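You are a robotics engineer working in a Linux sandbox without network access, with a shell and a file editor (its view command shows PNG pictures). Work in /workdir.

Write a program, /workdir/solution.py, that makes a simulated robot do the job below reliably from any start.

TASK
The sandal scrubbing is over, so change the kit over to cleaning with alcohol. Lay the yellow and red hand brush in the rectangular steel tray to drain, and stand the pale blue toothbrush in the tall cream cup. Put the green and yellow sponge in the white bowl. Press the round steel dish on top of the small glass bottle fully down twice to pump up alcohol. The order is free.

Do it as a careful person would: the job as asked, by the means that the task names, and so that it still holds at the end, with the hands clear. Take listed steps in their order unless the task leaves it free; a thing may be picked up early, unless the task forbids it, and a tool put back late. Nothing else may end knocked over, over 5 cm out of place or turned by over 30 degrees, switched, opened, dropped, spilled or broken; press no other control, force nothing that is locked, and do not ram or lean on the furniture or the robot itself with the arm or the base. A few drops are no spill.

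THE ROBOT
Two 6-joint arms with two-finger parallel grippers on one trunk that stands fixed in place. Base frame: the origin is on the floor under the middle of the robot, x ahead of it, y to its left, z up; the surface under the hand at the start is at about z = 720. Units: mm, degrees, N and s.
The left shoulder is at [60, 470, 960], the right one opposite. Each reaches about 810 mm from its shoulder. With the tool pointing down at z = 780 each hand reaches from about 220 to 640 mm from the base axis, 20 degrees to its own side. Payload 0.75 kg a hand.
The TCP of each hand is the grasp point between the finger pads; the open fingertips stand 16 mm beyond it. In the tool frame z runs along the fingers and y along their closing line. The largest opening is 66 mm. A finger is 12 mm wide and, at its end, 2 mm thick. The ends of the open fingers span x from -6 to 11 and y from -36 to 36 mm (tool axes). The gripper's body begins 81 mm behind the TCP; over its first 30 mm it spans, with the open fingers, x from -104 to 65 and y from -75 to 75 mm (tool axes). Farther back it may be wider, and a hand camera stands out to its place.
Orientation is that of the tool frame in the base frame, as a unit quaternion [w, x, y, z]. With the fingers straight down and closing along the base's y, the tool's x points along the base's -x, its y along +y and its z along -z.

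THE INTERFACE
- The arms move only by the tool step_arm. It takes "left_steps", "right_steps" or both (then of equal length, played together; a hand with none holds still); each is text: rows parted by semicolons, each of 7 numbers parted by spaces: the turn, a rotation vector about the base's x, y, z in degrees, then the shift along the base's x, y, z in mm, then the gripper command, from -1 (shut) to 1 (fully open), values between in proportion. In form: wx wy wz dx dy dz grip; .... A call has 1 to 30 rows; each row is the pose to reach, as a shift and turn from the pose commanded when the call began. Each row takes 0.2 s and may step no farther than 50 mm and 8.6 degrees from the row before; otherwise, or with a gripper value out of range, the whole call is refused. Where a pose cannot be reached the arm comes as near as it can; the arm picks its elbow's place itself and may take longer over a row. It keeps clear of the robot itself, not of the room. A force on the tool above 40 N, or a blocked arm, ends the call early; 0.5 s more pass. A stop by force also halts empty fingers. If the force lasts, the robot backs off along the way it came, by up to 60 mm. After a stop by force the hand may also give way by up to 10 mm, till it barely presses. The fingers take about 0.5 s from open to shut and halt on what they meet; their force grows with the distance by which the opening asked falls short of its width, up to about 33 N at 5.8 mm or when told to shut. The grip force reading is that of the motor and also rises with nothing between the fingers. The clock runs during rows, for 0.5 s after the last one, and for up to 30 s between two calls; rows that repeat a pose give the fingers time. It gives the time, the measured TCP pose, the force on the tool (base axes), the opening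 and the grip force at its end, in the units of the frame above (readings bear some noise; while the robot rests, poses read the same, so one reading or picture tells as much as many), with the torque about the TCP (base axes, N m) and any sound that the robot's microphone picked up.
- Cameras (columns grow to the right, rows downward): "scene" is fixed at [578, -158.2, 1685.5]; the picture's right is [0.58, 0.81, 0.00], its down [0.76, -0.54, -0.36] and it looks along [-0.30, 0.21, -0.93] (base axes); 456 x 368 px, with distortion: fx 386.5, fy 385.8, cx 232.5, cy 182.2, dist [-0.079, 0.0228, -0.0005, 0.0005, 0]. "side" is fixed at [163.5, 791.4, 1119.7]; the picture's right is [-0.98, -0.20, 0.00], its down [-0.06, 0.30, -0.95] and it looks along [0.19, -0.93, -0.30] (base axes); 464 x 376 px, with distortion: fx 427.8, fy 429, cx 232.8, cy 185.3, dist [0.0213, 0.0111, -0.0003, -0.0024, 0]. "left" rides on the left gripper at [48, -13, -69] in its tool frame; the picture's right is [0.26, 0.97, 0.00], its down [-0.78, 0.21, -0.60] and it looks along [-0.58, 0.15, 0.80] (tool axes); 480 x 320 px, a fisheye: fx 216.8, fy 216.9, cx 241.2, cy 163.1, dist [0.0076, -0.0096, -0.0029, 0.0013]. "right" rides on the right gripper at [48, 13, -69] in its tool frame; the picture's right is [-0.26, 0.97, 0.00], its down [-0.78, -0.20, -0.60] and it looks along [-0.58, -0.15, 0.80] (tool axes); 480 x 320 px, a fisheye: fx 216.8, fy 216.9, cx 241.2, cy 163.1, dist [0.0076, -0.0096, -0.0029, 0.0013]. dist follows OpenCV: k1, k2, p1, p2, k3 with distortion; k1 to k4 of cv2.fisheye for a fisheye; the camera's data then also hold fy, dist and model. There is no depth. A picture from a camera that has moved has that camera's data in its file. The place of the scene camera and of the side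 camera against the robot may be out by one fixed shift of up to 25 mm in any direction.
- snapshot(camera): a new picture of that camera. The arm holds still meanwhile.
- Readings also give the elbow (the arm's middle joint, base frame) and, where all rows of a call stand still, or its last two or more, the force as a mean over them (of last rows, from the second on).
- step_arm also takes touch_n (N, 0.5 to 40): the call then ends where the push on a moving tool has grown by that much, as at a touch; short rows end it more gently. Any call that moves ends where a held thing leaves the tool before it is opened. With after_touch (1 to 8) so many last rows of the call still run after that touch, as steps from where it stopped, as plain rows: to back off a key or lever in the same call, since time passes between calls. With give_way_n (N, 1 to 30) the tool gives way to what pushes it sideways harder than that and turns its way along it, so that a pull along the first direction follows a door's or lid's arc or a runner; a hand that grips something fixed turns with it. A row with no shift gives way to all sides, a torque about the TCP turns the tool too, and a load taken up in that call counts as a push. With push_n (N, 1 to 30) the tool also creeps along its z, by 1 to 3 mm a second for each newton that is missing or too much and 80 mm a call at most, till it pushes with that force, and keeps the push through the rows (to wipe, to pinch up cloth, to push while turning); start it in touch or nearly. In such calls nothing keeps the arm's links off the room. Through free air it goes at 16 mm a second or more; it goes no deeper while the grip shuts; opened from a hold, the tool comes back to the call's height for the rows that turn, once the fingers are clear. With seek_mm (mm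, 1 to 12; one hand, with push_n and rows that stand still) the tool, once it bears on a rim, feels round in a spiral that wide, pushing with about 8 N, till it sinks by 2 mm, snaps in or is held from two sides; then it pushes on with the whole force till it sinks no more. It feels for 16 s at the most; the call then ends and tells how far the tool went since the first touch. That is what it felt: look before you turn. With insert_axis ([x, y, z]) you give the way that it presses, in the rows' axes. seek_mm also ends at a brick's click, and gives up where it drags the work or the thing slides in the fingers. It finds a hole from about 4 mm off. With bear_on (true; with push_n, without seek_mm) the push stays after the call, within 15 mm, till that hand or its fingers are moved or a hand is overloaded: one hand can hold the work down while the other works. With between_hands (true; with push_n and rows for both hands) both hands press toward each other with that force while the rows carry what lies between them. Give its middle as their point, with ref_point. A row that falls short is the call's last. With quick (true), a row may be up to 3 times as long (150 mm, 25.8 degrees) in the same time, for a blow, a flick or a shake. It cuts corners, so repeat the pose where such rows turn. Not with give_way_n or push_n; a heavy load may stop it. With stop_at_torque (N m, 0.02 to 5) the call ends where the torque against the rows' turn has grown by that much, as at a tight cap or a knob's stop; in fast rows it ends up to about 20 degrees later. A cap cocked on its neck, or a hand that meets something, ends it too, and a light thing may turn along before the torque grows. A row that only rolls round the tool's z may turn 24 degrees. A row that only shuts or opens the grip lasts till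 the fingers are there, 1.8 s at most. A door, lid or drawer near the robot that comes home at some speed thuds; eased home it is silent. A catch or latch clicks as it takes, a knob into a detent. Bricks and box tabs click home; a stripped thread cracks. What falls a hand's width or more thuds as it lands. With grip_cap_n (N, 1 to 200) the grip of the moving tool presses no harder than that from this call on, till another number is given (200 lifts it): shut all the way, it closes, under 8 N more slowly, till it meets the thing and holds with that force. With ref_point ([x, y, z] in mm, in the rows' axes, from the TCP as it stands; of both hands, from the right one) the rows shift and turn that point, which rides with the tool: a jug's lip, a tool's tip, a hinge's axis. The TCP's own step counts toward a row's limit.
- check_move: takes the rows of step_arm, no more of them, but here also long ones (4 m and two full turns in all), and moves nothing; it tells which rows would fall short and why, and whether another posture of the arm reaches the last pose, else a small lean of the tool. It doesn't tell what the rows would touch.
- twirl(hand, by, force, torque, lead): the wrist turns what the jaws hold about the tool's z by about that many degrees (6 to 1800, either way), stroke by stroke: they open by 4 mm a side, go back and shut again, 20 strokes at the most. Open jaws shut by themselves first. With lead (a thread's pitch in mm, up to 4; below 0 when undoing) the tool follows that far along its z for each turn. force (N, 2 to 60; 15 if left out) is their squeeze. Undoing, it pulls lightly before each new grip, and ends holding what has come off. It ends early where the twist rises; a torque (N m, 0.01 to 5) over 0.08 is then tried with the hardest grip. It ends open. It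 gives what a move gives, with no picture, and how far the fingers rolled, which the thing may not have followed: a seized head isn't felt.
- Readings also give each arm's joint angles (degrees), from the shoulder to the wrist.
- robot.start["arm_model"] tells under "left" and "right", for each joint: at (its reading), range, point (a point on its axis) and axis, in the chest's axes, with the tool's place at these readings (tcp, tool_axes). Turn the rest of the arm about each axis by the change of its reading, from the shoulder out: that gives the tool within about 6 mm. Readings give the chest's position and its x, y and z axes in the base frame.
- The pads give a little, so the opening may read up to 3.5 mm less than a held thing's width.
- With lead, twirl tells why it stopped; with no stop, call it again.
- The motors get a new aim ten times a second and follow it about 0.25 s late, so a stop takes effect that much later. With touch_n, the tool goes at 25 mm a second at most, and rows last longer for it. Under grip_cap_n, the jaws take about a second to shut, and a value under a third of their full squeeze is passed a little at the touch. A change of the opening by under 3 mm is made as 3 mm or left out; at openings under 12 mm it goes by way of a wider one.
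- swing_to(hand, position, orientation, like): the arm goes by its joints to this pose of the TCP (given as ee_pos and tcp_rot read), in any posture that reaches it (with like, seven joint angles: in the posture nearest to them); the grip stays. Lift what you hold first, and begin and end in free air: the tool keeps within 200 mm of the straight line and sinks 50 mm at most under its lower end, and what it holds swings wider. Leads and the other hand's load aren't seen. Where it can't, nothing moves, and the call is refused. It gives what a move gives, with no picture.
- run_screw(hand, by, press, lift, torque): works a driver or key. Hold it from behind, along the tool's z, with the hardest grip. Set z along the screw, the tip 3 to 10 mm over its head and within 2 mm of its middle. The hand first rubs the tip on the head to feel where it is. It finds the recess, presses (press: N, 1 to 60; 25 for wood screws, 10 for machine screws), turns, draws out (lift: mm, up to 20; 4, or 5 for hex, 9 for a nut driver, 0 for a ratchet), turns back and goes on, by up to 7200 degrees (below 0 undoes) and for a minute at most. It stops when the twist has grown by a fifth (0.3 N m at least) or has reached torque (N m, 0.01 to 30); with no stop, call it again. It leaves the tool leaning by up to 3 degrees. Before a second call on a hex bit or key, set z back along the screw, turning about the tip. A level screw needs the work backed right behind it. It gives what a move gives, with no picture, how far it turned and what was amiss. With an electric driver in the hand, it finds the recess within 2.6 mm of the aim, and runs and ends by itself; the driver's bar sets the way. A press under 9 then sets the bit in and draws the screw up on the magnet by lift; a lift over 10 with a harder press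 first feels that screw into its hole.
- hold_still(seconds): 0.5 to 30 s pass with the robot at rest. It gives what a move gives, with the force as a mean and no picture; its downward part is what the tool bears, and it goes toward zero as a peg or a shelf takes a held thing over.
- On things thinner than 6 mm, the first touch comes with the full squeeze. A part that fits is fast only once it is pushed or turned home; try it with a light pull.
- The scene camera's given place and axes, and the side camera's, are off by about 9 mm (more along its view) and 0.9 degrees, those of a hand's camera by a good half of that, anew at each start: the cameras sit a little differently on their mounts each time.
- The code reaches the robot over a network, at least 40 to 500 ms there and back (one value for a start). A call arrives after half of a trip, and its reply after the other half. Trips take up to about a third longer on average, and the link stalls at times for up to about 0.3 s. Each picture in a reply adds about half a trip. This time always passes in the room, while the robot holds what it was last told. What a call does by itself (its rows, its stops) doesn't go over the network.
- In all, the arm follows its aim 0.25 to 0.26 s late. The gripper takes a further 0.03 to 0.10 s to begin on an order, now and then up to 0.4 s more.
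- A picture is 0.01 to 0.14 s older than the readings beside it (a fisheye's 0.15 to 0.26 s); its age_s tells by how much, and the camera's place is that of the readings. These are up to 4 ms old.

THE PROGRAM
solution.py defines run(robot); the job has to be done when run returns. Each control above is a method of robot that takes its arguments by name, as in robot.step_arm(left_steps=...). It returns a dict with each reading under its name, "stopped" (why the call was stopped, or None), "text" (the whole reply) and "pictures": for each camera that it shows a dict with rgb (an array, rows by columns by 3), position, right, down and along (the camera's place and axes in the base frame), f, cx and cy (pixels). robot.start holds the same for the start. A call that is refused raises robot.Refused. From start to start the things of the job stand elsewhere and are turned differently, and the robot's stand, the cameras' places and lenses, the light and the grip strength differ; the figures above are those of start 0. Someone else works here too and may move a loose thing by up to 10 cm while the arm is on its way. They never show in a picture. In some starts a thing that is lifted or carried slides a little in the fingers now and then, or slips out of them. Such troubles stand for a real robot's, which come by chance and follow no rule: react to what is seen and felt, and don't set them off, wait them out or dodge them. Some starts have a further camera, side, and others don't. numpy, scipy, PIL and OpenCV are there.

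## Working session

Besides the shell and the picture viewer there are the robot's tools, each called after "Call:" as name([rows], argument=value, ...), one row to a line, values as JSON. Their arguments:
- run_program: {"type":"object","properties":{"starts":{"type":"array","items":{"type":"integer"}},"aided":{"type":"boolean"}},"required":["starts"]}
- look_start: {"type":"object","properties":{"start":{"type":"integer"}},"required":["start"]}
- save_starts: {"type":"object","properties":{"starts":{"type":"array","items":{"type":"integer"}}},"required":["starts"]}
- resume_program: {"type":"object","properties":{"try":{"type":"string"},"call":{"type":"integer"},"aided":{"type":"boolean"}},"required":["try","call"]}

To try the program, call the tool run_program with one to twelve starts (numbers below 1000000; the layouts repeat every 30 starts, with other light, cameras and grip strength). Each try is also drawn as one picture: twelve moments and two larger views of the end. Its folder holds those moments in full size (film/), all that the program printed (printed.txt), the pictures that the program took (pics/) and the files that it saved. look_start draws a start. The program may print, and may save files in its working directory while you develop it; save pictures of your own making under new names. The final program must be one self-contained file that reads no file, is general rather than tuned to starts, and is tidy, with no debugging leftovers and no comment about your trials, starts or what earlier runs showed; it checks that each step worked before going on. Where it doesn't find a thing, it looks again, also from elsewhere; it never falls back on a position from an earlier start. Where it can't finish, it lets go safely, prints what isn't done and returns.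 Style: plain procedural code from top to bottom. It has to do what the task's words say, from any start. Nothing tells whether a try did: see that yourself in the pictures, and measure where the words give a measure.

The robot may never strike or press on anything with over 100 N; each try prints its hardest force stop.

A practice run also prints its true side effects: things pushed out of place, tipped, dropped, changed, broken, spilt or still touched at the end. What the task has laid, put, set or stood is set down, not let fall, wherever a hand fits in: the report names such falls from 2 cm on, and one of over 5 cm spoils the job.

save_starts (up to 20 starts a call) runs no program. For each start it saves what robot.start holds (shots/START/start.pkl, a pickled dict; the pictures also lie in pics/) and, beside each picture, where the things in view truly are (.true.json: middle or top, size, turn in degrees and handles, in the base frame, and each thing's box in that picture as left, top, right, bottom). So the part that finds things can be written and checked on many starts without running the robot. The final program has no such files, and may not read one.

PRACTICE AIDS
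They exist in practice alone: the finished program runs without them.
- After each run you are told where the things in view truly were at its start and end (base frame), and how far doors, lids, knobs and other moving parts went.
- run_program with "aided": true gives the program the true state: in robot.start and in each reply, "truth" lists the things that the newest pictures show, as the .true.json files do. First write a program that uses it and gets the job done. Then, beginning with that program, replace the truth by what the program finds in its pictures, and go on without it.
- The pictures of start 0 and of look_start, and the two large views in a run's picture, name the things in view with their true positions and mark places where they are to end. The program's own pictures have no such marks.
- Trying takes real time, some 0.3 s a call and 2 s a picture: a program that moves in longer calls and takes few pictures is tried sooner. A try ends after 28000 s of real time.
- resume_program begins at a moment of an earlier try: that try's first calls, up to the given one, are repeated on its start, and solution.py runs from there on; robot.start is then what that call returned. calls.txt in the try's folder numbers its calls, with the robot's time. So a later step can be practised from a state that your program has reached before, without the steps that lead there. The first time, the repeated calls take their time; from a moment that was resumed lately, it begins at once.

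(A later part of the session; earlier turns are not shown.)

```bash
cd /workdir && cat src/c_vision.py src/d_motion.py
```

```text
# ---------------------------------------------------------------- pictures

def project(picture, camera, points):
    """Pixels of points in a fisheye picture."""
    local = (points - camera[0]) @ camera[1]
    radius = np.hypot(local[..., 0], local[..., 1]) + 1e-9
    angle = np.arctan2(radius, local[..., 2])
    scale = angle * np.polyval([*picture["dist"][3::-1], 1], np.minimum(angle, 1.4) ** 2) / radius
    return local[..., :2] * scale[..., None] * [picture["f"], picture["fy"]] + [picture["cx"], picture["cy"]]


def project_edge(picture, camera, points, tangents):
    """Pixels of points on an edge, and the edge's normals in the picture."""
    pixels = project(picture, camera, points)
    return pixels, unit(project(picture, camera, points + 0.2 * tangents) - pixels) @ [[0, 1], [-1, 0]]


def sample(image, pixels):
    return map_coordinates(image, [pixels[..., 1], pixels[..., 0]], order=1, mode="nearest")


def contrast(kind, inner, middle, outer):
    """How strongly three values across an edge show that kind of edge."""
    if kind == "ridge":
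        return middle - np.maximum(inner, outer)
    if kind == "valley":
        return np.minimum(inner, outer) - middle
    return {"rise": inner - outer, "fall": outer - inner, "any": np.abs(inner - outer)}[kind]


def nearest_edges(image, kind, pixels, normals, reach):
    """The strongest edge within reach along each normal: its pixel and its contrast."""
    offsets = np.arange(-reach - 0.5, reach + 0.6, 0.5)
    across = normals[:, None] * (2.0 if kind in ("ridge", "valley") else 1.25)
    line = pixels[:, None] + normals[:, None] * offsets[:, None]
    score = contrast(kind, sample(image, line - across), sample(image, line), sample(image, line + across))
    best = 1 + (score * (1 - 0.3 * (offsets / reach) ** 2))[:, 1:-1].argmax(1)
    before, peak, after = (score[np.arange(len(best)), best + d] for d in (-1, 0, 1))
    shift = np.clip(0.5 * (before - after) / np.minimum(before - 2 * peak + after, -1e-6), -1, 1)
    return pixels + normals * (offsets[best] + 0.5 * shift)[:, None], peak


def slopes(function, at, step=0.01):
    """A function's value and its Jacobian."""
    value = function(at)
    return value, np.array([(function(at + d) - value) / step for d in np.eye(len(at)) * step]).T


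def calibrate_mount(hand, picture):
    """Places the hand camera on the tool by the outline of the open fingers in this and earlier pictures."""
    state["outlines"][hand].append(np.minimum(picture["rgb"].max(2), 130))
    image = cv2.GaussianBlur(np.max(state["outlines"][hand], 0).astype(np.float32), (0, 0), 0.6)
    place, axes = forward(hand, joints(hand))
    given = axes.T @ (picture["position"] - place)
    u, _, v = np.linalg.svd(axes.T @ np.array([picture["right"], picture["down"], picture["along"]]).T)
    points, tangents = [], []
    for corners, side in zip(FINGER_EDGES, (SIDE[hand], -SIDE[hand])):
        corners = (corners + [0, width(hand) / 2, 0]) * [1, side, 1]
        for a, b, count in zip(corners, corners[1:], (12, 5, 12)):
            points += [a + (b - a) * t for t in (np.arange(count) + 0.8) / (count + 0.6)]
            tangents += [unit(b - a) * side] * count
    points, tangents = np.array(points), np.array(tangents)
    shift = np.zeros(3)
    for reach in (24, 18, 12, 7, 4, 3, 2.5):
        pixels, normals = project_edge(picture, (given + shift, u @ v), points, tangents)
        found, strength = nearest_edges(image, "fall", pixels, normals, reach)
        good = (strength > 18) & (sample(image, found - 3 * normals) < 70)
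        for _ in range(3):
            miss, slope = slopes(lambda s: ((project(picture, (given + s, u @ v), points) - found) * normals).sum(1),
                                 shift)
            weight = good / (1 + (6 * miss / reach) ** 2)
            shift -= np.linalg.solve(slope.T @ (slope * weight[:, None]) + np.eye(3) / 25,
                                     slope.T @ (miss * weight) + shift / 25)
    state["mount"][hand] = (given + shift, u @ v)


def paint_out(mask, picture, camera, points):
    """Blanks the convex hull of these points in a mask."""
    pixels = np.clip(project(picture, camera, points), -2000, 2000).astype(np.int32)
    cv2.fillConvexPoly(mask, cv2.convexHull(pixels), 0)


def bulk_points(name, frame):
    """Points round the foot and the top of a thing that has this frame."""
    rim = rounded(*BULK[name][:3], 12.0)[0]
    return frame[0] + np.vstack([np.c_[rim, np.full(len(rim), z)] for z in (0, BULK[name][3])]) @ frame[1].T


def take_view(hand):
    """A picture of a hand camera, its colour channels and the part that the fingers and their load leave free."""
    picture = state["robot"].snapshot(camera=hand)["pictures"][hand]
    if len(state["outlines"][hand]) < 4 and width(hand) > 64 and not state["held"][hand]:
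        calibrate_mount(hand, picture)
    rgb = picture["rgb"].astype(np.float32)
    rows, columns = np.indices(rgb.shape[:2])
    free = (np.hypot(columns - picture["cx"], rows - picture["cy"]) < 230).astype(np.uint8)
    free[[0, -1]] = 0
    cuts = np.array([[[x, y + width(hand) / 2, z] for x in (x0, x1) for y in (y0, y1)]
                     for z, x0, x1, y0, y1 in FINGER_CUTS])
    for side in (1, -1):
        for a, b in zip(cuts, cuts[1:]):
            paint_out(free, picture, mount_pose(hand), np.vstack([a, b]) * [1, side, 1])
    if state["held"][hand]:
        paint_out(free, picture, mount_pose(hand), bulk_points(state["held"][hand], invert(state["grasp"][hand])))
    free = cv2.erode(free, np.ones((5, 5), np.uint8))
    camera = camera_pose(hand)
    grid = np.array([[x, y, TABLE] for x in range(260, 560, 8) for y in range(-520, 520, 8)], float)
    pixels = project(picture, camera, grid)
    pixels = pixels[sample(free, pixels) > 0].astype(int)
    colours = rgb[pixels[:, 1], pixels[:, 0]]
    colours = colours[(np.ptp(colours, axis=1) < 0.25 * colours.mean(1)) & (colours.mean(1) > 55)]
    if len(colours) > 40 or hand not in state["white"]:
        state["white"][hand] = np.median(colours, 0) if len(colours) else np.full(3, 120.0)
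    red, green, blue = cv2.split(cv2.GaussianBlur(rgb / state["white"][hand], (0, 0), 0.6).astype(np.float32))
    light = (red + green + blue) / 3
    deep_blue = cv2.dilate(np.uint8(blue - red > 0.36), np.ones((7, 7), np.uint8))
    channels = dict(light=light, green=2 * np.minimum(green - red, green - blue).clip(0), warm=0.6 * (red - blue),
                    red=np.minimum(red - green, 2.5 * (red - green) - 1.5 * (red - blue)).clip(0),
                    blue=(blue - red).clip(0) * (1 + light) * (1 - deep_blue),
                    teal=cv2.GaussianBlur((green - red).clip(-0.05, 0.12), (0, 0), 0.8))
    return dict(hand=hand, picture=picture, free=free, channels=channels)


def free_for(view, name):
    """The part of a picture in which nothing is known to stand in front of this thing."""
    free = view["free"].copy()
    camera = camera_pose(view["hand"])
    for other in state["known"] - {name}:
        nearer = np.linalg.norm(where(other)[:2] - camera[0][:2]) < np.linalg.norm(where(name)[:2] - camera[0][:2])
        if BULK[other][3] > 50 and (BULK[name][3] < 50 or nearer):
            paint_out(free, view["picture"], camera, bulk_points(other, frame_of(other)))
    for other, frame in state["placed"].items():
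        paint_out(free, view["picture"], camera, bulk_points(other, frame))
    return free


def edge_points(group, pose, lens):
    """An outline's points and tangents in the base frame, and which of them show to a camera at this place."""
    turn = rot([0, 0, pose[2]])[:2, :2]
    points, normals = group["points"] @ turn.T + pose[:2], group["normals"] @ turn.T
    slant = ((lens[:2] - points) * normals).sum(1) / max(lens[2] - group["far"], 1.0)
    slant = slant.clip(-8, 8)
    height = group["far"] + (group["near"] - group["far"]) * np.clip(0.5 + 4 * slant, 0, 1)
    return (np.c_[points, height], np.c_[-normals[:, 1], normals[:, 0], np.zeros(len(points))],
            (slant > group["slants"][0]) & (slant < group["slants"][1]))


def search(view, name, free, middle, half, yaws):
    """Slides a thing's outline over a top view of the table; gives the pose that fits best."""
    camera = camera_pose(view["hand"])
    cell = 1 if name == "pump" else 2
    border = int(np.hypot(*BULK[name][:2])) // 2 * 2 + 4
    half = np.ceil(np.asarray(half) / 2).astype(int) * 2
    xs, ys = (middle[k] + np.arange(-half[k] - border, half[k] + border + cell) for k in (0, 1))
    layers = []
    for group in EDGES[name]:
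        plane = np.stack([*np.meshgrid(xs, ys, indexing="ij"), np.zeros((len(xs), len(ys)))], -1)
        pixels = project(view["picture"], camera, plane + UP * (group["far"] + group["near"]) / 2).astype(np.float32)
        top = cv2.remap(view["channels"][group["channel"]], pixels, None, cv2.INTER_LINEAR)
        seen = cv2.remap(free, pixels, None, cv2.INTER_NEAREST).astype(np.float32)
        gap = float(np.clip((camera[0][2] - group["far"]) / 95, 1.5, 4.0))
        maps = []
        for k in range(16):
            dx, dy = gap * heading(22.5 * k)[:2]
            inner, outer = (cv2.warpAffine(top, np.array([[1, 0, s * dy], [0, 1, s * dx]]), top.shape[::-1])
                            for s in (1, -1))
            strength = np.clip(contrast(group["kind"], inner, top, outer) / group["least"] - 0.5, 0, 1)
            strength = cv2.dilate(strength * seen, np.ones((cell + 1, cell + 1), np.uint8))
            slant = (camera[0] - plane) @ heading(22.5 * k) / (camera[0][2] - group["far"])
            shown = (slant > group["slants"][0]) & (slant < group["slants"][1])
            maps.append(np.ascontiguousarray(((strength - 0.35) * seen * shown)[::cell, ::cell]))
        layers.append(maps)
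    rows, columns = 2 * half // cell + 1
    best = (-np.inf, None)
    for yaw in yaws:
        turn = rot([0, 0, yaw])[:2, :2]
        total = np.zeros((rows, columns), np.float32)
        for group, maps in zip(EDGES[name], layers):
            normals = group["normals"] @ turn.T
            bins = np.round(np.degrees(np.arctan2(normals[:, 1], normals[:, 0])) / 22.5).astype(int) % 16
            for (i, j), k in zip(np.round((group["points"] @ turn.T + border) / cell).astype(int), bins):
                total += maps[k][i:i + rows, j:j + columns]
        i, j = np.unravel_index(total.argmax(), total.shape)
        if total[i, j] > best[0]:
            best = (total[i, j], np.array([middle[0] - half[0] + i * cell, middle[1] - half[1] + j * cell, yaw]))
    return best[1]


def match(view, name, free, camera, pose, reach):
    """Edges of the picture near a thing's outline: for each point its pixel, normal and flags."""
    parts = []
    for group in EDGES[name]:
        points, tangents, shown = edge_points(group, pose, camera[0])
        pixels, normals = project_edge(view["picture"], camera, points, tangents)
        found, strength = nearest_edges(view["channels"][group["channel"]], group["kind"], pixels, normals, reach)
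        seen = shown & (sample(free, pixels) > 0) & (sample(free, found) > 0)
        parts.append((found, normals, shown, seen, seen & (strength > group["least"])))
    return [np.concatenate(column) for column in zip(*parts)]


def misses(view, name, camera, pose, matched):
    """How many pixels each outline point lies off the edge that it was matched with."""
    points = np.vstack([edge_points(group, pose, camera[0])[0] for group in EDGES[name]])
    return ((project(view["picture"], camera, points) - matched[0]) * matched[1]).sum(1)


def refine(view, slots, sightings):
    """Fits the given entries of the estimate to the edges matched for each thing; changes nothing."""
    prior, mean = state["mean"], state["mean"].copy()
    information = np.linalg.inv(state["cov"])
    sightings = dict(sightings)
    for reach in (0, 0, 4, 2.5, 2):
        def all_misses(values):
            trial = mean.copy()
            trial[slots] = values
            camera = camera_pose(view["hand"], trial)
            return np.concatenate([misses(view, name, camera, trial[SLOT[name]], matched)
                                   for name, (_, matched) in sightings.items()])
        if reach:
            camera = camera_pose(view["hand"], mean)
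            sightings = {name: (free, match(view, name, free, camera, mean[SLOT[name]], reach))
                         for name, (free, _) in sightings.items()}
        miss, slope = slopes(all_misses, mean[slots])
        weight = np.concatenate([matched[4] * 60 / len(matched[4]) for _, matched in sightings.values()])
        weight = weight / (1 + (4 * miss / reach) ** 2) if reach else weight
        normal, gradient = information.copy(), information @ (mean - prior)
        normal[np.ix_(slots, slots)] += slope.T @ (slope * weight[:, None])
        gradient[slots] += slope.T @ (miss * weight)
        mean -= np.linalg.solve(normal, gradient)
    return mean, np.linalg.inv(normal), sightings


def align(view, name, free, placing, spread):
    """Fits the few values by which placing() gives a camera and a thing's pose.

    Gives them, the matched edges, the share of the outline that is seen and the share of that which fits."""
    values, spread = np.zeros(len(spread)), np.array(spread, float)
    for reach in (5, 3, 2):
        matched = match(view, name, free, *placing(values), reach)
        for _ in range(2):
            miss, slope = slopes(lambda v: misses(view, name, *placing(v), matched), values)
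            weight = matched[4] / (1 + (3 * miss / reach) ** 2)
            values -= np.linalg.solve(slope.T @ (slope * weight[:, None]) + np.diag(spread ** -2),
                                      slope.T @ (miss * weight) + values / spread ** 2)
    shown, seen, fits = matched[2], matched[3], matched[4] & (np.abs(miss) < 1.0)
    return values, (*matched[:4], fits), seen.sum() / max(shown.sum(), 1), fits.sum() / max(seen.sum(), 1)


def sight(view, name, free, pose):
    """Fits a thing's outline from a rough pose: its pose, matched edges, share seen and share that fits."""
    lens, lens_axes = camera_pose(view["hand"])
    pivot = np.r_[pose[:2], TABLE]

    def placing(values):
        leaned = combine((pivot + UP * values[5], rot([values[3], values[4], 0])), (lens - pivot, lens_axes))
        return leaned, pose + values[:3]

    doubt = np.sqrt(np.diag(state["cov"])[SLOT[view["hand"]][3:6]]).mean()
    values, *rest = align(view, name, free, placing, [10, 10, 10, 0.3 + doubt, 0.3 + doubt, 2 + 3 * doubt])
    return pose + values[:3], *rest


def share_in_view(view, name, free):
    """How much of a known thing's outline should show in a picture."""
    camera = camera_pose(view["hand"])
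    points, _, shown = (np.concatenate(column) for column in
                        zip(*[edge_points(group, where(name), camera[0]) for group in EDGES[name]]))
    if not shown.any() or np.linalg.norm(points.mean(0) - camera[0]) > SIGHT[name]:
        return 0.0
    return float(np.mean(sample(free, project(view["picture"], camera, points[shown]))))
< truncated lines 271-281 >
...te["cov"])[SLOT[view["hand"]][3:5]].sum())
        room = 10 + 0.04 * doubt * np.linalg.norm(lens - np.r_[where(name)[:2], TABLE])
        turns = np.arange(-9, 10, 3) if SYMMETRY[name] else np.zeros(1)
        poses = (where(name), search(view, name, free, where(name)[:2], (room, room), where(name)[2] + turns))
        near = max((sight(view, name, free, pose) for pose in poses), key=lambda found: found[2] * found[3] ** 2)
        near = near if near[2] > 0.8 * least and near[3] > FAIR_FIT[name] else None
        if share < 0.6 or (near and near[3] > GOOD_FIT[name] + 0.12):
            return near
        middle, half = where(name)[:2], (130, 130)
    wide = sight(view, name, free, search(view, name, free, middle, half, np.arange(0, SYMMETRY[name] or 1, 4.0)))
    if (wide[2] > 0.65 and wide[3] > GOOD_FIT[name] and np.linalg.norm(lens - np.r_[wide[0][:2], TABLE]) < SIGHT[name]
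            and (not near or wide[2] * wide[3] > 1.15 * near[2] * near[3])):
        return wide
    steep = np.linalg.norm(lens[:2] - middle) < 0.6 * (lens[2] - TABLE)
    if not near and name in state["known"] and share > 0.7 and steep:
        lose(name, middle)
    if not near and wide[2] * wide[3] > state["hints"].get(name, [0.6 * GOOD_FIT[name]])[0]:
        state["hints"][name] = (wide[2] * wide[3], wide[0][:2])
    return near


def shows_flank(view):
    """Whether a flank of the cup shows where it should; from close by, the camera is too low to see the rim."""
    camera, foot = camera_pose(view["hand"]), frame_of("cup")[0]
    toward, heights = (camera[0] - foot) * [1, 1, 0], np.arange(54, 91, 3)
    for side in (1, -1):
        outward = rot(side * UP * np.degrees(np.arccos(37 / max(np.linalg.norm(toward), 40)))) @ unit(toward)
        points = foot + np.outer(heights, UP) + np.outer(32.8 + 0.055 * heights, outward)
        pixels, normals = project_edge(view["picture"], camera, points, UP)
        found, strength = nearest_edges(view["channels"]["light"], "any", pixels, normals, 10)
        offsets = ((found - pixels) * normals).sum(1)[(strength > 0.04) & (sample(view["free"], pixels) > 0)]
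        if len(offsets) and np.sum(np.abs(offsets - np.median(offsets)) < 2) >= 7:
            return True
    return False


def shows_inside(view, name):
    """Whether a picture from above shows a thing in its vessel's opening; None if the fingers are in the way."""
    (origin, frame), (*outline, height) = frame_of(GOAL[name]), BULK[GOAL[name]]
    rim = rounded(*outline, 2.0)[0]
    rings = np.array([np.c_[rim * scale, np.full(len(rim), height)] for scale in np.arange(0.3, 0.86, 0.05)])
    pixels = project(view["picture"], camera_pose(view["hand"]), origin + rings @ frame.T)
    if sample(view["free"], pixels).mean() < 0.98:
        return None
    warm, light, teal = (sample(view["channels"][channel], pixels) for channel in ("warm", "light", "teal"))
    # The wet sponge is as pale as the bowl, but it hides the greenish water and its edges cut across the rings.
    water = np.percentile(teal[:7], 70) - np.percentile(teal[-2:], 30)
    steps = np.abs(np.roll(light, 2, 1) - 2 * light + np.roll(light, -2, 1)) / np.median(light)
    say('cover', name, [round(float(np.mean(m)), 3) for m in (warm > 0.3, warm < -0.015, steps > 0.08, water)])
    return bool({"brush": np.mean(warm > 0.3) > 0.22, "toothbrush": np.mean(warm < -0.015) > 0.05,
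                 "sponge": np.mean(teal > 0.11) > 0.3 or (water < 0.02 and np.mean(steps > 0.08) > 0.015)}[name])


def look(hand, target=None):
    """Brings the estimate up to date with a picture of this hand's camera; gives the things that it shows."""
    forget(SLOT[hand][12:], 0, HAND_SPREAD[12:])
    state["cov"] += np.diag(DRIFT ** 2)
    view = take_view(hand)
    sightings = {}
    for name in THINGS:
        if name in state["placed"] or name in state["held"].values():
            continue
        free = free_for(view, name)
        found = recognise(view, name, free, GLIMPSE if name == target else 0.3)
        if not found:
            continue
        sightings[name] = (free, found[1])
        moved = name not in state["known"] or np.abs(found[0] - where(name)).max() > 45
        if not moved:
            change = refine(view, np.r_[SLOT[hand], SLOT[name]], {name: sightings[name]})[0] - state["mean"]
            moved = change @ np.linalg.solve(state["cov"], change) > 25
        if moved:
            forget(SLOT[name], found[0], [60, 60, 20])
    if sightings:
        slots = np.concatenate([SLOT[hand], *(SLOT[name] for name in sightings)])
        state["mean"], state["cov"], _ = refine(view, slots, sightings)
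        state["known"] |= set(sightings)
    state["view"] = view
    return set(sightings)


# ---------------------------------------------------------------- moving the soft arms

GIVE = np.array([0.3, 0.38, 0.2, 0.7, 0.38, 2.0])  # degrees that each joint yields per N m


def levers(hand, q):
    """For each joint, the tool's shift in metres and its turn for one radian."""
    place, axes = forward(hand, q)
    moved = [forward(hand, q + change) for change in np.eye(6) * 0.01]
    return np.array([np.r_[(p - place) / 1000 / np.radians(0.01), rotvec(a @ axes.T) / 0.01] for p, a in moved])


def force(hand):
    reading = state["reading"]
    return np.array(reading.get(hand + "_mean force", reading[hand + "_ft_force"]), float)


def torques(hand):
    """What the motors give beyond the arm's weight."""
    q = joints(hand)
    lever = forward(hand, q)[1][:, 2] * HAND_LENGTH / 1000
    return -levers(hand, q) @ np.r_[force(hand), state["reading"][hand + "_moment"] - np.cross(lever, force(hand))]


def friction(q, change):
    """The torques that it takes to move the joints on by this change."""
    reach = UPPER_ARM * np.sin(np.radians(q[1] + ARM_BEND)) + FOREARM * np.sin(np.radians(q[1] + q[2]))
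    shoulder = 0.3 + 0.0034 * reach if change[1] > 0 else 0.35 + 0.007 * reach
    elbow = (1.7 if change[2] > 0 else 2.1) * np.sin(np.radians(q[1] + q[2]))
    return np.array([0.35, shoulder, elbow, 0.09, 0.33, 0.04]) * np.clip(change / 0.08, -1, 1)


def grips(hand, name):
    """Whether the fingers' opening and force tell that they hold this thing."""
    return WIDTHS[name][0] < width(hand) < WIDTHS[name][1] and state["reading"][hand + "_grasp_force"] > 1.5


def command(hand, aims, last=None):
    """Sends joint aims as rows of poses, starting from the last aim or the one that the motors' torques show."""
    last = joints(hand) + GIVE * torques(hand) if last is None else last
    poses = [forward(hand, last)]
    for aim in aims:
        place, axes = forward(hand, aim)
        count = int(max(np.linalg.norm(place - poses[-1][0]) / 44, np.linalg.norm(rotvec(axes @ poses[-1][1].T)) / 7.5))
        poses += [forward(hand, q) for q in np.linspace(last, aim, count + 2)[1:]]
        last = aim
    grip = state["opening"][hand] / 33 - 1
    for first in range(0, len(poses) - 1, 30):
        (origin, frame), *part = poses[first:first + 31]
        rows = [[*rotvec(axes @ frame.T), *(place - origin), grip] for place, axes in part]
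        text = ";".join(" ".join(f"{number:.3f}" for number in row) for row in rows)
        note(state["robot"].step_arm(**{hand + "_steps": text}))
        stopped, name = state["reading"]["stopped"], state["held"][hand]
        if name and ("left the tool" in (stopped or "") or not grips(hand, name)):
            state["held"][hand] = None
            lose(name, tool_pose(hand)[0])
            raise Trouble(f"the {name} slipped out of the fingers")
        if stopped:
            return False
    return True


def follow(hand, path):
    """Takes the joints along a list of readings, allowing for their friction; then eases off."""
    path = np.clip(path, *LIMITS.T)
    drag = [GIVE * friction(q, q - before) for q, before in zip(path, [joints(hand), *path])]
    aims = [q + lead for q, lead in zip(path, drag)]
    return command(hand, aims + [aims[-1]] + [path[-1] + 0.6 * drag[-1]] * 2)


def trace(hand, poses, step):
    """Moves the tool straight from pose to pose, by at most this many millimetres a row."""
    path = []
    for (start, frame), (place, axes) in zip([tool_pose(hand), *poses], poses):
        turn = rotvec(axes @ frame.T)
        count = 1 + int(max(np.linalg.norm(place - start) / step, np.linalg.norm(turn) / min(step, 6)))
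        path += [joints_for(hand, start + (place - start) * t, rot(turn * t) @ frame)
                 for t in np.arange(1, count + 1) / count]
    return follow(hand, path)


def line(hand, place, axes, step=25.0):
    return trace(hand, [(place, axes)], step)


def settle(hand, place, axes, tolerance=1.5, step=25.0):
    """Moves straight to a pose and corrects till the readings agree, or till that helps no more.

    The shoulder sticks on tiny moves, so the other joints make those."""
    before = np.inf
    for number in range(5):
        shift, turn = place - tool_pose(hand)[0], rotvec(axes @ tool_pose(hand)[1].T)
        off, askew = np.linalg.norm(shift), np.linalg.norm(turn)
        if (off < tolerance and askew < 2 + tolerance) or (number > 2 and off > before - 0.3):
            break
        before = off
        change = joints_for(hand, place, axes) - joints(hand)
        if abs(change[1]) < (1.0 if number else 0.55) and np.abs(change).max() < 5:
            weights = np.array([1, 1, 1, 0.07, 0.07, 0.07])
            others = (levers(hand, joints(hand)) * weights * np.array([[1], [0], [1], [1], [1], [1]])).T
            change = np.linalg.lstsq(others, np.r_[np.degrees(shift / 1000), turn] * weights, rcond=None)[0]
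            follow(hand, [joints(hand) + change])
        else:
            line(hand, place, axes, step)
    return np.linalg.norm(tool_pose(hand)[0] - place) < 3 + 2 * tolerance


def set_opening(hand, opening, rows=6):
    """Opens or shuts the fingers where the tool stands."""
    if opening != state["opening"][hand]:
        state["opening"][hand] = float(opening)
        command(hand, [joints(hand) + 0.5 * GIVE * torques(hand)] * rows)


# ---------------------------------------------------------------- keeping clear

def box(low, high, step=13.0):
    """Points on the faces of a box."""
    ticks = [np.linspace(a, b, 2 + int((b - a) / step)) for a, b in zip(low, high)]
    points = np.stack(np.meshgrid(*ticks), -1).reshape(-1, 3)
    return points[((points == low) | (points == high)).any(1)]


BODY = np.vstack([box((-25, -75, -105), (30, 75, -81)), box((30, -25, -90), (66, 25, -67)),
                  box((-110, -25, -135), (-30, 25, -92))])
FINGER = np.vstack([np.linspace(a, b, 8) for a, b in zip(*[
    [[x, y, z] for z, x0, x1, y0, y1 in cuts for x in (x0, (x0 + x1) / 2, x1) for y in (y0, y1)]
    for cuts in (FINGER_CUTS[:-1], FINGER_CUTS[1:])])])
PLATFORM = (200.0, 835.0)  # front edge and top of the robot's own stand


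def hand_points(opening):
    finger = FINGER + [0, opening / 2, 0]
    return np.vstack([BODY, finger, finger * [1, -1, 1]])


def distance_to(name, points):
    """How far points lie outside the room that a thing takes up; of an empty vessel only the wall counts."""
    length, breadth, radius, height = BULK[name]
    origin, frame = state["placed"].get(name) or frame_of(name)
    filled = CONTENT.get(name) in state["placed"]
    points = (points - origin) @ frame
    corner = np.abs(points[:, :2]) - [length - radius, breadth - radius]
    beside = np.linalg.norm(corner.clip(0), axis=1) + corner.max(1).clip(max=0) - radius
    above = points[:, 2] - height - (95 if name == "cup" and filled else 0)
    if name in CONTENT and not filled:
        beside = np.maximum(beside, -beside - 2 + 0.15 * above.clip(max=0))
    return np.hypot(beside.clip(0), above.clip(0)) + np.maximum(beside, above).clip(max=0)


def clearance(points, ignored):
    """The least distance of these points from the robot's stand and from the things, but for the ignored ones."""
    gaps = [np.maximum(points[:, 0] - PLATFORM[0], points[:, 2] - PLATFORM[1])]
    gaps += [distance_to(name, points) for name in {*state["known"], *state["placed"]} - set(ignored)]
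    return float(np.min(gaps))


def carried_points(hand):
    """Points on the hand and on what it holds, in the tool's frame."""
    points = hand_points(max(width(hand), state["opening"][hand]))
    if state["held"][hand]:
        points = np.vstack([points, bulk_points(state["held"][hand], invert(state["grasp"][hand]))])
    return points


def raised(points, place, axes):
    """The place at or above this one at which all these points of the tool pass over everything."""
    height = 215 if "toothbrush" in state["placed"] else 125
    return np.r_[place[:2], max(place[2], TABLE + height - (points @ axes[2]).min())]


def rise(hand):
    """Lifts the tool straight up till it is clear of everything."""
    for _ in range(3):
        place, axes = tool_pose(hand)
        top = raised(carried_points(hand), place, axes)
        if top[2] < place[2] + 10 or line(hand, top, axes):
            return


def travel(hand, place, axes, tolerance=3.0):
    """Takes the tool to a pose by way of a safe height, the wrist turning the way its joints allow."""
    for _ in range(3):
        start, frame = tool_pose(hand)
        if np.linalg.norm((place - start)[:2]) < 30 and np.linalg.norm(rotvec(axes @ frame.T)) < 15:
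            return settle(hand, place, axes, tolerance)
        rise(hand)
        points = carried_points(hand)
        start, top = tool_pose(hand)[0], raised(points, place, axes)
        first, last = joints(hand), joints_for(hand, top, axes)
        count = 1 + int(max(np.linalg.norm(top - start) / 32, np.abs(last - first).max() / 6.5))
        error, path = state["mean"][SLOT[hand]], []
        for t in np.arange(1, count) / count:
            middle, turned = forward(hand, first + (last - first) * t + error[:6])
            middle[2] = start[2] + (top[2] - start[2]) * t
            path.append(joints_for(hand, raised(points, middle, turned), turned))
        if follow(hand, path + [last]):
            settle(hand, top, axes, max(tolerance, 5.0))
    raise Trouble(f"the {hand} arm was stopped on its way")


def park(hand):
    place = np.array([300.0, -420 * SIDE[hand], 1020.0])
    if np.linalg.norm(tool_pose(hand)[0] - place) > 40:
        travel(hand, place, DOWN, 25.0)


def strain(hand, place, axes, points, ignored=()):
    """How ill a pose suits a hand: by its joints' limits, there and at a safe height, and by what is near."""
    angles = np.array([joints_for(hand, at, axes) for at in (place, raised(points, place, axes))])
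    room = min((angles - LIMITS[:, 0]).min(), (LIMITS[:, 1] - angles).min())
    if room < 0:
        return np.inf
    points = place + points @ axes.T
    gap = min(clearance(points, ignored), points[:len(BODY), 2].min() - TABLE - 15)
    return 0.05 * max(15 - room, 0) ** 2 + 0.03 * max(58 - angles[:, 2].min(), 0) ** 2 + 0.2 * max(18 - gap, 0) ** 2
```

```bash
cd /workdir && cat src/e_tasks.py; cat dev/harness.py dev/build.sh
```

```text
# ---------------------------------------------------------------- finding things

def leaning(hand, spot, tilts, yaws):
    """Tool orientations that lean away from the shoulder by these tilts, each with how little it is liked."""
    outward = unit((spot - SHOULDER[hand]) * [1, 1, 0])
    for tilt, yaw in product(tilts, yaws):
        yield 0.01 * tilt ** 2 + 0.0005 * yaw ** 2, rot(np.cross(outward, UP) * tilt) @ rot([0, 0, yaw]) @ DOWN


def cheapest(choices):
    return min(choices, key=lambda choice: choice[0])


def inspect(spot, hands=HANDS, distance=270):
    """Brings the best placed hand camera over a spot of the table and looks; gives the things seen."""
    spot, choices = np.r_[spot[:2], TABLE], [(np.inf, None, None, None)]
    for hand in hands:
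        points = carried_points(hand)
        sight_line = unit(np.array([-0.2, 0.75 * SIDE[hand] if state["held"][hand] else 0, 1]))
        for cost, axes in leaning(hand, spot, range(0, 46, 9), range(-120, 121, 30)):
            place = raised(points, spot - axes @ (mount_pose(hand)[0] + distance * sight_line), axes)
            cost += strain(hand, place, axes, points) + 40 * (sight_line @ axes[2] + 1)
            choices.append((cost + 0.02 * np.linalg.norm(place - tool_pose(hand)[0]), hand, place, axes))
    _, hand, place, axes = cheapest(choices)
    if not hand:
        return set()
    park(OTHER[hand])
    travel(hand, place, axes, 12.0)
    return look(hand)


def sweep(hand, x, z, yaw):
    """Looks over a hand's half of the table from three places in a row."""
    axes = rot([0, 0, yaw * SIDE[hand]]) @ DOWN
    park(OTHER[hand])
    for y in (330, 200, 70):
        place = raised(carried_points(hand), np.array([x, -y * SIDE[hand], z]), axes)
        if reachable(hand, place, axes):
            travel(hand, place, axes, 25.0)
            look(hand)


def find(*names):
    """Looks where these things may have been glimpsed, then all over the table, till they are found."""
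    for (x, z, yaw), hand in product(((340, 990, 0), (440, 990, 0), (330, 970, 70), (450, 970, -70)), HANDS):
        for name in names:
            if name not in state["known"] and name in state["hints"]:
                inspect(state["hints"].pop(name)[1])
        if set(names) <= state["known"]:
            return
        sweep(hand, x, z, yaw)
    if not set(names) <= state["known"]:
        raise Missing(f"the {' and the '.join(set(names) - state['known'])} could not be found")


def confirm(hand, name, room):
    """Makes sure that a thing has stayed in place, as far as this hand's camera can tell."""
    before = where(name)
    if name in look(hand, name):
        if np.abs(where(name) - before)[:3 if SYMMETRY[name] else 2].max() > room:
            raise Trouble(f"the {name} has moved")
        return
    view = state["view"]
    hidden = share_in_view(view, name, free_for(view, name)) < GLIMPSE
    missed_wrongly_before = np.linalg.norm(state["doubts"].get(name, np.inf) - before[:2]) < 8
    if hidden or missed_wrongly_before or (name == "cup" and shows_flank(view)):
        state["known"].add(name)
    else:
        state["doubts"][name] = before[:2]
        lose(name, before)
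        raise Trouble(f"the {name} is not where it was")


def close_in(hand, name, pose, heights, way=UP):
    """Comes down along a way onto a pose in a thing's frame, and confirms the thing's place at each height."""
    for height in heights:
        place, axes = combine(frame_of(name), (pose[0] + way * height, pose[1]))
        if not travel(hand, place, axes, 1.0 + height / 30):
            say('NOT THERE', tool_pose(hand)[0] - place)
        confirm(hand, name, 8 + height / 8)
        say(name, height, name in LOG[-1][2]['seen'] if LOG[-1][0] == 'est' else '?', 'off', (tool_pose(hand)[0] - combine(frame_of(name), pose)[0]) @ frame_of(name)[1], width(hand))


# ---------------------------------------------------------------- choosing how to hold and to set down

# For each thing: where it may be held (x, y and yaw in its own frame, and how little that is liked),
# the tool's pitches there, how little the two ways round are liked (a load that hides its vessel is not),
# the fingertips' height, and the opening before and in the grip. The sponge is as wide as the open fingers,
# so they take it across a corner; they squeeze it only a little, or it would spring away when let go.
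HOLD = {"sponge": dict(sites=[(33, 18, 45, 0), (-33, 18, 135, 0), (-33, -18, 225, 0), (33, -18, 315, 0)],
                       pitches=(10, 0, 20, -10, 30), flips={0: 20, 180: 0}, height=10.0, opening=66.0, shut=28.0),
        "brush": dict(sites=[(12, 0, 0, 0), (25, 0, 0, 1.5)], pitches=(0, 10, -10, 20, -20, 30, -30),
                      flips={0: 0, 180: 0}, height=7.0, opening=52.0, shut=0.0),
        "toothbrush": dict(sites=[(-10, 0, 0, 0), (5, 0, 0, 1.5), (18, 0, 0, 3), (30, 0, 0, 9)],
                           pitches=(24, 32, 16, 8, 0, -8), flips={0: 0, 180: 40}, height=-1.0, opening=30.0, shut=0.0)}
ROOM = {"tray": 5, "bowl": 5, "cup": 9}  # the gap that the hand should keep to each vessel
WORST = 150  # the cost beyond which a pose is not taken


def grasps(name):
    """Tool poses in the thing's own frame, each with how little it is liked."""
    hold = HOLD[name]
    for (x, y, yaw, cost), flip, pitch, roll in product(hold["sites"], hold["flips"], hold["pitches"], range(-12, 13, 6)):
        axes = rot([0, 0, yaw]) @ rot([roll, 0, 0]) @ rot([0, pitch, 0]) @ rot([0, 0, flip]) @ DOWN
        height = hold["height"] + 6 * abs(axes[2, 0]) + hold["opening"] / 2 * abs(axes[2, 1])
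        cost += hold["flips"][flip] + 0.01 * (pitch - hold["pitches"][0]) ** 2 + 0.3 * roll ** 2
        yield cost, (np.array([x, y, height]) - axes @ TIP, axes)


def rests(name, grasp):
    """Poses in a vessel's frame in which its thing may be let go, with how little each is liked and the way out."""
    if name == "brush":
        for flip, yaw in product((0, 180), (0, -18, 18)):
            axes = rot([0, 0, flip + yaw]) @ rot([0, 3, 0])
            yield 0.03 * abs(yaw), (axes @ [-25, 0, 0] + UP * 4, axes), UP
    elif name == "sponge":
        held_end = 0 if grasp[0][0] > 0 else 180
        for yaw, tilt in product(range(0, 360, 15), (35, 25)):
            axes = rot([0, 0, yaw]) @ rot([0, -tilt, 0]) @ rot([0, 0, held_end])
            low_edge = UP * (14 + 0.6 * (35 - tilt)) - (21 + 0.7 * (35 - tilt)) * heading(yaw)
            yield 0.3 * (35 - tilt), (low_edge + 47 * axes @ heading(held_end), axes), UP + 0.2 * heading(yaw)
    else:
        for yaw, lean, spin in product(range(0, 360, 15), (20, 12), (0, -25, 25)):
            axes = rot([0, 0, yaw]) @ rot([0, lean - 90, 0]) @ rot([spin, 0, 0])
            tail = UP * 12 - 0.75 * lean * heading(yaw)
            yield (0.2 * (20 - lean) + 0.004 * spin ** 2, (tail - axes @ [-88, 0, 4], axes),
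                   UP + lean / 110 * heading(yaw))


def best_rest(hand, name, grasp, bound=np.inf):
    """The cost, the pose and the way out with which this hand best lets the thing go, if better than the bound."""
    goal, gripper = GOAL[name], hand_points(HOLD[name]["opening"])
    points = np.vstack([gripper, bulk_points(name, invert(grasp))])
    frame, best = frame_of(goal), (bound, None, None)
    for cost, rest, way in rests(name, grasp):
        place, axes = combine(combine(frame, rest), grasp)
        cost += 0.002 * np.degrees(np.arccos(-axes[2, 2])) ** 2
        if cost < best[0] and reachable(hand, place, axes):
            cost += strain(hand, place, axes, points, (name, goal))
            gap = distance_to(goal, place + gripper @ axes.T).min()
            cost += 0.6 * max(ROOM[goal] - gap, 0) ** 2 + 60 * (gap < 2)
            best = cheapest([best, (cost, rest, way)])
    return best


def best_grasp(name):
    """The hand and the grasp with which the thing is best taken and set down, or else just taken."""
    points = hand_points(HOLD[name]["opening"])
    choices = sorted(((cost + strain(hand, *combine(frame_of(name), grasp), points, (name,)), hand, grasp)
                      for hand in HANDS for cost, grasp in grasps(name)), key=lambda choice: choice[0])
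    if choices[0][0] > WORST:
        lose(name, where(name))
        raise Trouble(f"no hand can take the {name}")
    best = (choices[0][0] + WORST, *choices[0][1:])
    for cost, hand, grasp in choices:
        if cost < best[0]:
            more, rest, _ = best_rest(hand, name, grasp, best[0] - cost)
            if rest:
                best = (cost + more, hand, grasp)
    say('plan', name, best[1], best[0], best[2][0] + best[2][1] @ TIP, rotvec(best[2][1] @ DOWN.T))
    return best[1:]


def vantage(hand, goal, place, axes):
    """The safe place nearest to this one from which the hand camera sees a vessel past what the hand holds."""
    view, rim = state["view"], edge_points(EDGES[goal][0], where(goal), place)[0]
    points, choices = carried_points(hand), []
    place = raised(points, place, axes)
    for distance, yaw in product(range(0, 151, 25), range(0, 360, 30)):
        spot = place + distance * heading(yaw)
        pixels = project(view["picture"], combine((spot, axes), mount_pose(hand)), rim)
        seen = min(sample(view["free"], pixels).mean(), 0.8)
        choices.append((distance - 400 * seen + 5 * strain(hand, spot, axes, points), spot))
    return cheapest(choices)[1]


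# ---------------------------------------------------------------- taking and setting down

def pick(name):
    """Takes a thing up; gives the hand that holds it."""
    find(name, GOAL[name])
    hand, grasp = best_grasp(name)
    park(OTHER[hand])
    set_opening(hand, HOLD[name]["opening"])
    close_in(hand, name, grasp, (110, 60, 36, 0))
    set_opening(hand, HOLD[name]["shut"], 9)
    say('width', width(hand), state["reading"][hand + "_grasp_force"])
    if not grips(hand, name):
        set_opening(hand, HOLD[name]["opening"])
        raise Trouble(f"the fingers did not close on the {name}")
    state["held"][hand], state["grasp"][hand] = name, grasp
    state["known"].discard(name)
    state["hints"].pop(name, None)
    rise(hand)
    say('width', width(hand), state["reading"][hand + "_grasp_force"])
    return hand


def let_go(hand):
    """Opens the fingers and draws them back, and off the sponge's corner; gives the frame that the thing had."""
    name, state["held"][hand] = state["held"][hand], None
    frame = combine(tool_pose(hand), invert(state["grasp"][hand]))
    set_opening(hand, HOLD[name]["opening"])
    place, axes = tool_pose(hand)
    aside = 25 * frame[1] @ unit(state["grasp"][hand][0] * [1, 1, 0]) if name == "sponge" else 0
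    line(hand, place - 45 * axes[:, 2] + aside, axes, 8)
    state["robot"].snapshot(camera=hand)
    return frame


def set_aside(hand):
    """Lays what a hand holds on a free spot of the table, near its vessel."""
    name, grasp, points = state["held"][hand], state["grasp"][hand], carried_points(hand)
    choices = []
    for x, y, yaw in product(range(300, 481, 45), range(-280, 281, 40), range(0, 360, 30)):
        frame = (np.array([x, y, TABLE + 1]), rot([0, 0, yaw]))
        place, axes = combine(frame, grasp)
        cost = strain(hand, place, axes, points) + 0.1 * np.linalg.norm(frame[0][:2] - where(GOAL[name])[:2])
        if cost < np.inf:
            cost += max(35 - clearance(bulk_points(name, frame), ()), 0) ** 2
        choices.append((cost, place, axes))
    _, place, axes = cheapest(choices)
    park(OTHER[hand])
    travel(hand, place + UP * 30, axes)
    settle(hand, place, axes, 2.0, 6)
    lose(name, let_go(hand)[0])


def put(hand, name):
    """Sets a held thing into its vessel."""
    goal, grasp = GOAL[name], state["grasp"][hand]
    find(goal)
    _, rest, way = best_rest(hand, name, grasp, 2 * WORST)
    if not rest:
        set_aside(hand)
        raise Trouble(f"the {hand} hand cannot bring the {name} to the {goal}")
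    say('rest', _, rest[0], rotvec(rest[1]))
    park(OTHER[hand])
    look(hand)
    place, axes = combine(frame_of(goal), combine(rest, grasp))
    travel(hand, vantage(hand, goal, place, axes), axes, 6.0)
    confirm(hand, goal, 25)
    say('vantage', tool_pose(hand)[0] - place, LOG[-1][2]['seen'] if LOG[-1][0] == 'est' else '?')
    depth = BULK[goal][3]
    close_in(hand, goal, combine(rest, grasp), (depth + 15, depth / 2, 0), way)
    state["placed"][name] = let_go(hand)


def lies_in(name):
    """Looks from above whether a thing is in its vessel."""
    for distance in (270, 320, 240):
        find(GOAL[name])
        if GOAL[name] in inspect(where(GOAL[name]), distance=distance):
            inside = shows_inside(state["view"], name)
            if inside is not None:
                return inside
    return False


def holder(name):
    return next((hand for hand in HANDS if state["held"][hand] == name), None)


def stow(name):
    """Gets a thing into its vessel, unless it is there already."""
    goal = GOAL[name]
    outside = name in state["known"] and np.linalg.norm((where(name) - where(goal))[:2]) > 40
    if not holder(name) and not outside and lies_in(name):
        state["known"].discard(name)
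        state["placed"].setdefault(name, frame_of(goal))
        return
    state["placed"].pop(name, None)
    put(holder(name) or pick(name), name)
    recover()
    if not lies_in(name):
        raise Trouble(f"the {name} is not seen in the {goal}")


# ---------------------------------------------------------------- pumping

DISH = np.array([0.0, 0.0, 99.0])  # the middle of the pump's dish, from the bottle's foot
STROKE = 6.0


def press(hand, place, axes):
    """Presses with more and more force till the dish sinks no farther; gives how far it sank."""
    q = joints_for(hand, place - UP * 2, axes)
    touch = q + GIVE * friction(q, q - joints(hand))
    last, heights = None, []
    for newtons in (0, 6, 12, 16, 20, 24, 27, 30, 33, 36):
        aim = touch - GIVE * levers(hand, q)[:, 2] * newtons
        going, last = command(hand, [aim] * 4, last), aim
        say(newtons, 'tip', tool_pose(hand)[0] - place, 'F', force(hand))
        if not going:
            break
        heights.append(tool_pose(hand)[0][2])
        sunk = heights[0] - heights[-1]
        if sunk > 2 * STROKE or (sunk > STROKE - 1 and heights[-3:][0] - heights[-1] < 0.6):
            break
    line(hand, place + UP * 16, axes, 5)
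    return heights[0] - min(heights) if heights else 0.0


def pump(name):
    """Presses the dish fully down till that has been done twice."""
    if state["strokes"] == 2:
        return
    find(name)
    spot = frame_of(name)[0] + DISH
    _, hand, axes = cheapest((3 * cost + strain(hand, spot - axes @ TIP, axes, hand_points(0), (name,)), hand, axes)
                             for hand in HANDS
                             for cost, axes in leaning(hand, spot, range(0, 21, 5), range(-90, 91, 45)))
    park(OTHER[hand])
    set_opening(hand, 0)
    heights = (110, 55, 25, 8)
    while state["strokes"] < 2:
        close_in(hand, name, combine(invert((np.zeros(3), frame_of(name)[1])), (DISH - axes @ TIP, axes)), heights)
        sunk = press(hand, frame_of(name)[0] + DISH - axes @ TIP, axes)
        say('sunk', sunk)
        if not STROKE - 2.5 < sunk < 2 * STROKE:
            raise Trouble(f"the pump's dish sank by {sunk:.1f} mm")
        state["strokes"] += 1
        heights = (25, 8)
    recover()


# ---------------------------------------------------------------- the job

def recover():
    """Lifts both hands clear and opens those that hold nothing."""
    for hand in HANDS:
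        rise(hand)
        if not state["held"][hand]:
            set_opening(hand, 66)


def attempt(step, *arguments, tries=5):
    """Takes a step till it works; gives None, or else what went wrong last."""
    for number in range(tries):
        try:
            if number:
                recover()
            return step(*arguments)
        except (Trouble, state["robot"].Refused) as trouble:
            print(trouble)
            reason = str(trouble)
            if isinstance(trouble, Missing):
                break
    return reason


def survey():
    for hand in HANDS:
        park(hand)
        look(hand)
    for hand in HANDS:
        sweep(hand, 320, 1000, 0)


def run(robot):
    begin(robot)
    attempt(survey)
    undone = {}
    # The second round checks that everything still holds, and makes up for what does not.
    for name in ("sponge", "pump", "brush", "toothbrush") * 2:
        ckpt(name)
        undone[name] = attempt(pump if name == "pump" else stow, name)
        if holder(name):
            attempt(set_aside, holder(name))
        attempt(recover)
    for hand in HANDS:
        attempt(park, hand)
    for name, reason in undone.items():
        if reason:
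            print(f"Not done with the {name}: {reason}.")


# ---- development only
import pickle, traceback, time
np.set_printoptions(suppress=True, linewidth=200, precision=1)
LOG = []
class Proxy:
    def __init__(self, robot): self.r = robot; self.start = robot.start; self.Refused = robot.Refused; LOG.append(('start', {}, robot.start))
    def __getattr__(self, name):
        def call(**k):
            out = getattr(self.r, name)(**k); LOG.append((name, k, out))
            if out.get('stopped'): say('STOPPED', out['stopped'])
            for l in out.get('text', '').split('\n'):
                if 'sound' in l or 'hear' in l: say('SOUND', l)
            return out
        return call
def ncalls(): return sum(e[0] not in ('start', 'say', 'est', 'ckpt') for e in LOG)
def say(*a):
    t = f'[{ncalls()}] ' + ' '.join(str(np.round(x, 1)) if isinstance(x, (float, np.ndarray)) else str(x) for x in a); LOG.append(('say', t, None))
import copy
def ckpt(tag=''):
    LOG.append(("ckpt", ncalls(), copy.deepcopy({k: v for k, v in state.items() if k not in ("robot", "view")}))); say('CKPT', tag)
def restore(robot, run, n):
    k = 0; state["opening"] = {}
    for e in pickle.load(open(f'/workdir/runs/{run}/log.pkl', 'rb')):
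        if e[0] == 'ckpt': state.update(e[2])
        elif e[0] == 'est':
            if e[1] in HANDS: state.update({q: v for q, v in e[2].items() if q in ('mean', 'cov', 'known', 'held', 'grasp', 'placed')})
        elif e[0] not in ('start', 'say'):
            k += 1
            if k > n: break
            if e[0] == 'step_arm':
                note(e[2])
                for h in HANDS:
                    if h + '_steps' in e[1]: state['opening'][h] = 33 * (1 + float(e[1][h + '_steps'].split()[-1]))
    state['robot'] = robot; ckpt()
def truth(name, *cams):
    for c in cams or ('scene',):
        for t in state['robot'].snapshot(camera=c).get('truth', []):
            if name in t['name']: return {q: t[q] for q in t if q in ('centre', 'yaw', 'tilt', 'top_z', 'corners')}
_look = look
def look(hand, *a):
    known = set(state['known']); before = {n: where(n) for n in known}
    out = _look(hand, *a)
    LOG.append(('est', hand, dict(mean=state['mean'].copy(), cov=state['cov'].copy(), placed=dict(state['placed']), target=a and a[0], cam=camera_pose(hand), tool=tool_pose(hand), seen=out, known=set(state['known']), held=dict(state['held']), grasp=dict(state['grasp']))))
    if known - state['known']: say('LOST', known - state['known'])
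    for n in known & state['known']:
        d = where(n) - before[n]
        if np.linalg.norm(d[:2]) > 12: say('JUMP', n, d)
    return out
_follow = follow
def follow(hand, path, *a, **k):
    q, t = joints(hand), torques(hand); out = _follow(hand, path, *a, **k)
    LOG.append(('est', 'follow', dict(hand=hand, q=q, t=t, path=np.array(path), q1=joints(hand), t1=torques(hand)))); return out
_run = run
_print = print
def print(*a): say('PRINT', *a); _print(*a)
def run(robot):
    t = time.time()
    try: (experiment if 'experiment' in globals() else _run)(Proxy(robot))
    except BaseException: _print(traceback.format_exc()[-900:]); say(traceback.format_exc())
    finally:
        say('real time', round(time.time() - t)); pickle.dump(LOG, open('log.pkl', 'wb'))
#!/bin/bash
# usage: build.sh [experiment file] | build.sh final
cd /workdir
if [ "$1" = final ]; then cat src/[a-z]_*.py > solution.py; else cat src/[a-z]_*.py dev/harness.py $1 > solution.py; fi
python3 -m py_compile solution.py && rm -rf __pycache__
```

```bash
cd /workdir && sed -n 266,290p src/c_vision.py; cat dev/pm.py dev/tr.py dev/sum.py dev/says.py dev/ed.py; ls runs/020_start31 runs/020_start31/pics | head -60
```

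```text
    points, _, shown = (np.concatenate(column) for column in
                        zip(*[edge_points(group, where(name), camera[0]) for group in EDGES[name]]))
    if not shown.any() or np.linalg.norm(points.mean(0) - camera[0]) > SIGHT[name]:
        return 0.0
    return float(np.mean(sample(free, project(view["picture"], camera, points[shown]))))


def recognise(view, name, free, least):
    """Finds a thing where it was last seen, else near there, else anywhere in view; or gives None."""
    lens = camera_pose(view["hand"])[0]
    middle, half, near = np.array([430.0, np.clip(lens[1], -200, 200)]), (210, 320), None
    if name in state["known"]:
        share = share_in_view(view, name, free)
        if share < least:
            return None
        doubt = np.sqrt(np.diag(state["cov"])[SLOT[view["hand"]][3:5]].sum())
        room = 10 + 0.04 * doubt * np.linalg.norm(lens - np.r_[where(name)[:2], TABLE])
        turns = np.arange(-9, 10, 3) if SYMMETRY[name] else np.zeros(1)
        poses = (where(name), search(view, name, free, where(name)[:2], (room, room), where(name)[2] + turns))
        near = max((sight(view, name, free, pose) for pose in poses), key=lambda found: found[2] * found[3] ** 2)
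        near = near if near[2] > 0.8 * least and near[3] > FAIR_FIT[name] else None
        if share < 0.6 or (near and near[3] > GOOD_FIT[name] + 0.12):
            return near
        middle, half = where(name)[:2], (130, 130)
    wide = sight(view, name, free, search(view, name, free, middle, half, np.arange(0, SYMMETRY[name] or 1, 4.0)))
# pm.py cols scale run:a-b ... : montage over several runs
import sys,pickle,cv2,numpy as np; sys.path.insert(0,'/workdir/dev')
from mont import mont
ims=[]; lab=[]
for spec in sys.argv[3:]:
    run,rs=spec.split(':')
    L=[e for e in pickle.load(open(f'/workdir/runs/{run}/log.pkl','rb')) if e[0] not in ('say','est','ckpt')]
    for a in rs.split(','):
        lo,hi=(a.split('-')+[a])[:2]
        for k in range(int(lo),min(int(hi)+1,len(L))):
            for c,p in L[k][2].get('pictures',{}).items():
                ims.append(cv2.resize((255*(p['rgb'][...,::-1]/255.)**.7).astype(np.uint8),(480,320)) if c not in('left','right') else (255*(p['rgb'][...,::-1]/255.)**.7).astype(np.uint8)); lab.append(f'{run[9:]}/{k}')
mont(ims,'/workdir/view/a.png',int(sys.argv[1]),float(sys.argv[2]),lab)
# tr.py run name from to: truth of a thing over the calls, beside the tool's readings
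import sys; sys.path.insert(0,'/workdir/dev')
from lib import *
L=calls(load(sys.argv[1])); names=sys.argv[2].split(',')
for k in range(int(sys.argv[3]),min(int(sys.argv[4])+1,len(L))):
    n,a,o=L[k]
    if n=='step_arm':
        h='left' if 'left_steps' in a else 'right'; last=o
        if len(sys.argv)>5: print(k,h,'rows',a[h+'_steps'].count(';')+1,'t',o['time'],o[h+'_ee_pos'],o[h+'_width'],o[h+'_grasp_force'],o['stopped'] or '')
    else:
        for t in o.get('truth',[]):
            if NM.get(t['name']) in names: print(k,NM[t['name']],{q:t[q] for q in t if q in('centre','yaw','tilt','foot_top_z','top_z','now')})
# sum.py runs...: one-screen summary
import sys,pickle,re; sys.path.insert(0,'/workdir/dev')
from lib import *
for run in sys.argv[1:]:
    L=pickle.load(open(run+'/log.pkl','rb')); S=[e[1] for e in L if e[0]=='say']
    T={}
    for e in calls(L):
        for t in e[2].get('truth',[]):
            if t['name'] in NM: T[NM[t['name']]]=t
    o=[]
    for n,g in GOAL.items():
        if n in T and g in T: o.append('%s %d/%d'%(n[:3],np.linalg.norm(np.array(T[n]['centre'][:2])-T[g]['centre'][:2]),T[n]['centre'][2]))
    print('==',run[5:],' '.join(o),[s.split()[-1] for s in S if 'sunk' in s],S[-1])
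    for s in S:
        if re.search('PRINT|STOPPED|SOUND|NOT THERE|LOST|Traceback',s): print('   ',s[:150] if 'STOPPED' not in s else s[:95])
import sys,pickle,glob
for run in sys.argv[1:]:
    print('==',run)
    for e in pickle.load(open(run+'/log.pkl','rb')):
        if e[0]=='say': print(e[1])
def sub(f,a,b,n=1):
    f='/workdir/'+f; s=open(f).read(); assert s.count(a)>=1,(f,a); assert n==0 or s.count(a)==1,('many',f,a); open(f,'w').write(s.replace(a,b))
def cut(f,a,b,new=''):
    f='/workdir/'+f; s=open(f).read(); i=s.index(a); j=s.index(b,i); open(f,'w').write(s[:i]+new+s[j:])
runs/020_start31:
calls.txt
film
film.png
log.pkl
pics
printed.txt
solution.py

runs/020_start31/pics:
000_left.json
000_left.png
000_right.json
000_right.png
000_scene.json
000_scene.png
000_side.json
000_side.png
002_left.json
002_left.png
005_right.json
005_right.png
008_left.json
008_left.png
011_left.json
011_left.png
013_left.json
013_left.png
017_right.json
017_right.png
020_right.json
020_right.png
022_right.json
022_right.png
027_right.json
027_right.png
030_right.json
030_right.png
032_right.json
032_right.png
038_right.json
038_right.png
042_right.json
042_right.png
045_right.json
045_right.png
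050_right.json
050_right.png
055_right.json
055_right.png
061_right.json
061_right.png
065_right.json
065_right.png
070_right.json
070_right.png
074_right.json
074_right.png
076_right.json
076_right.png
```

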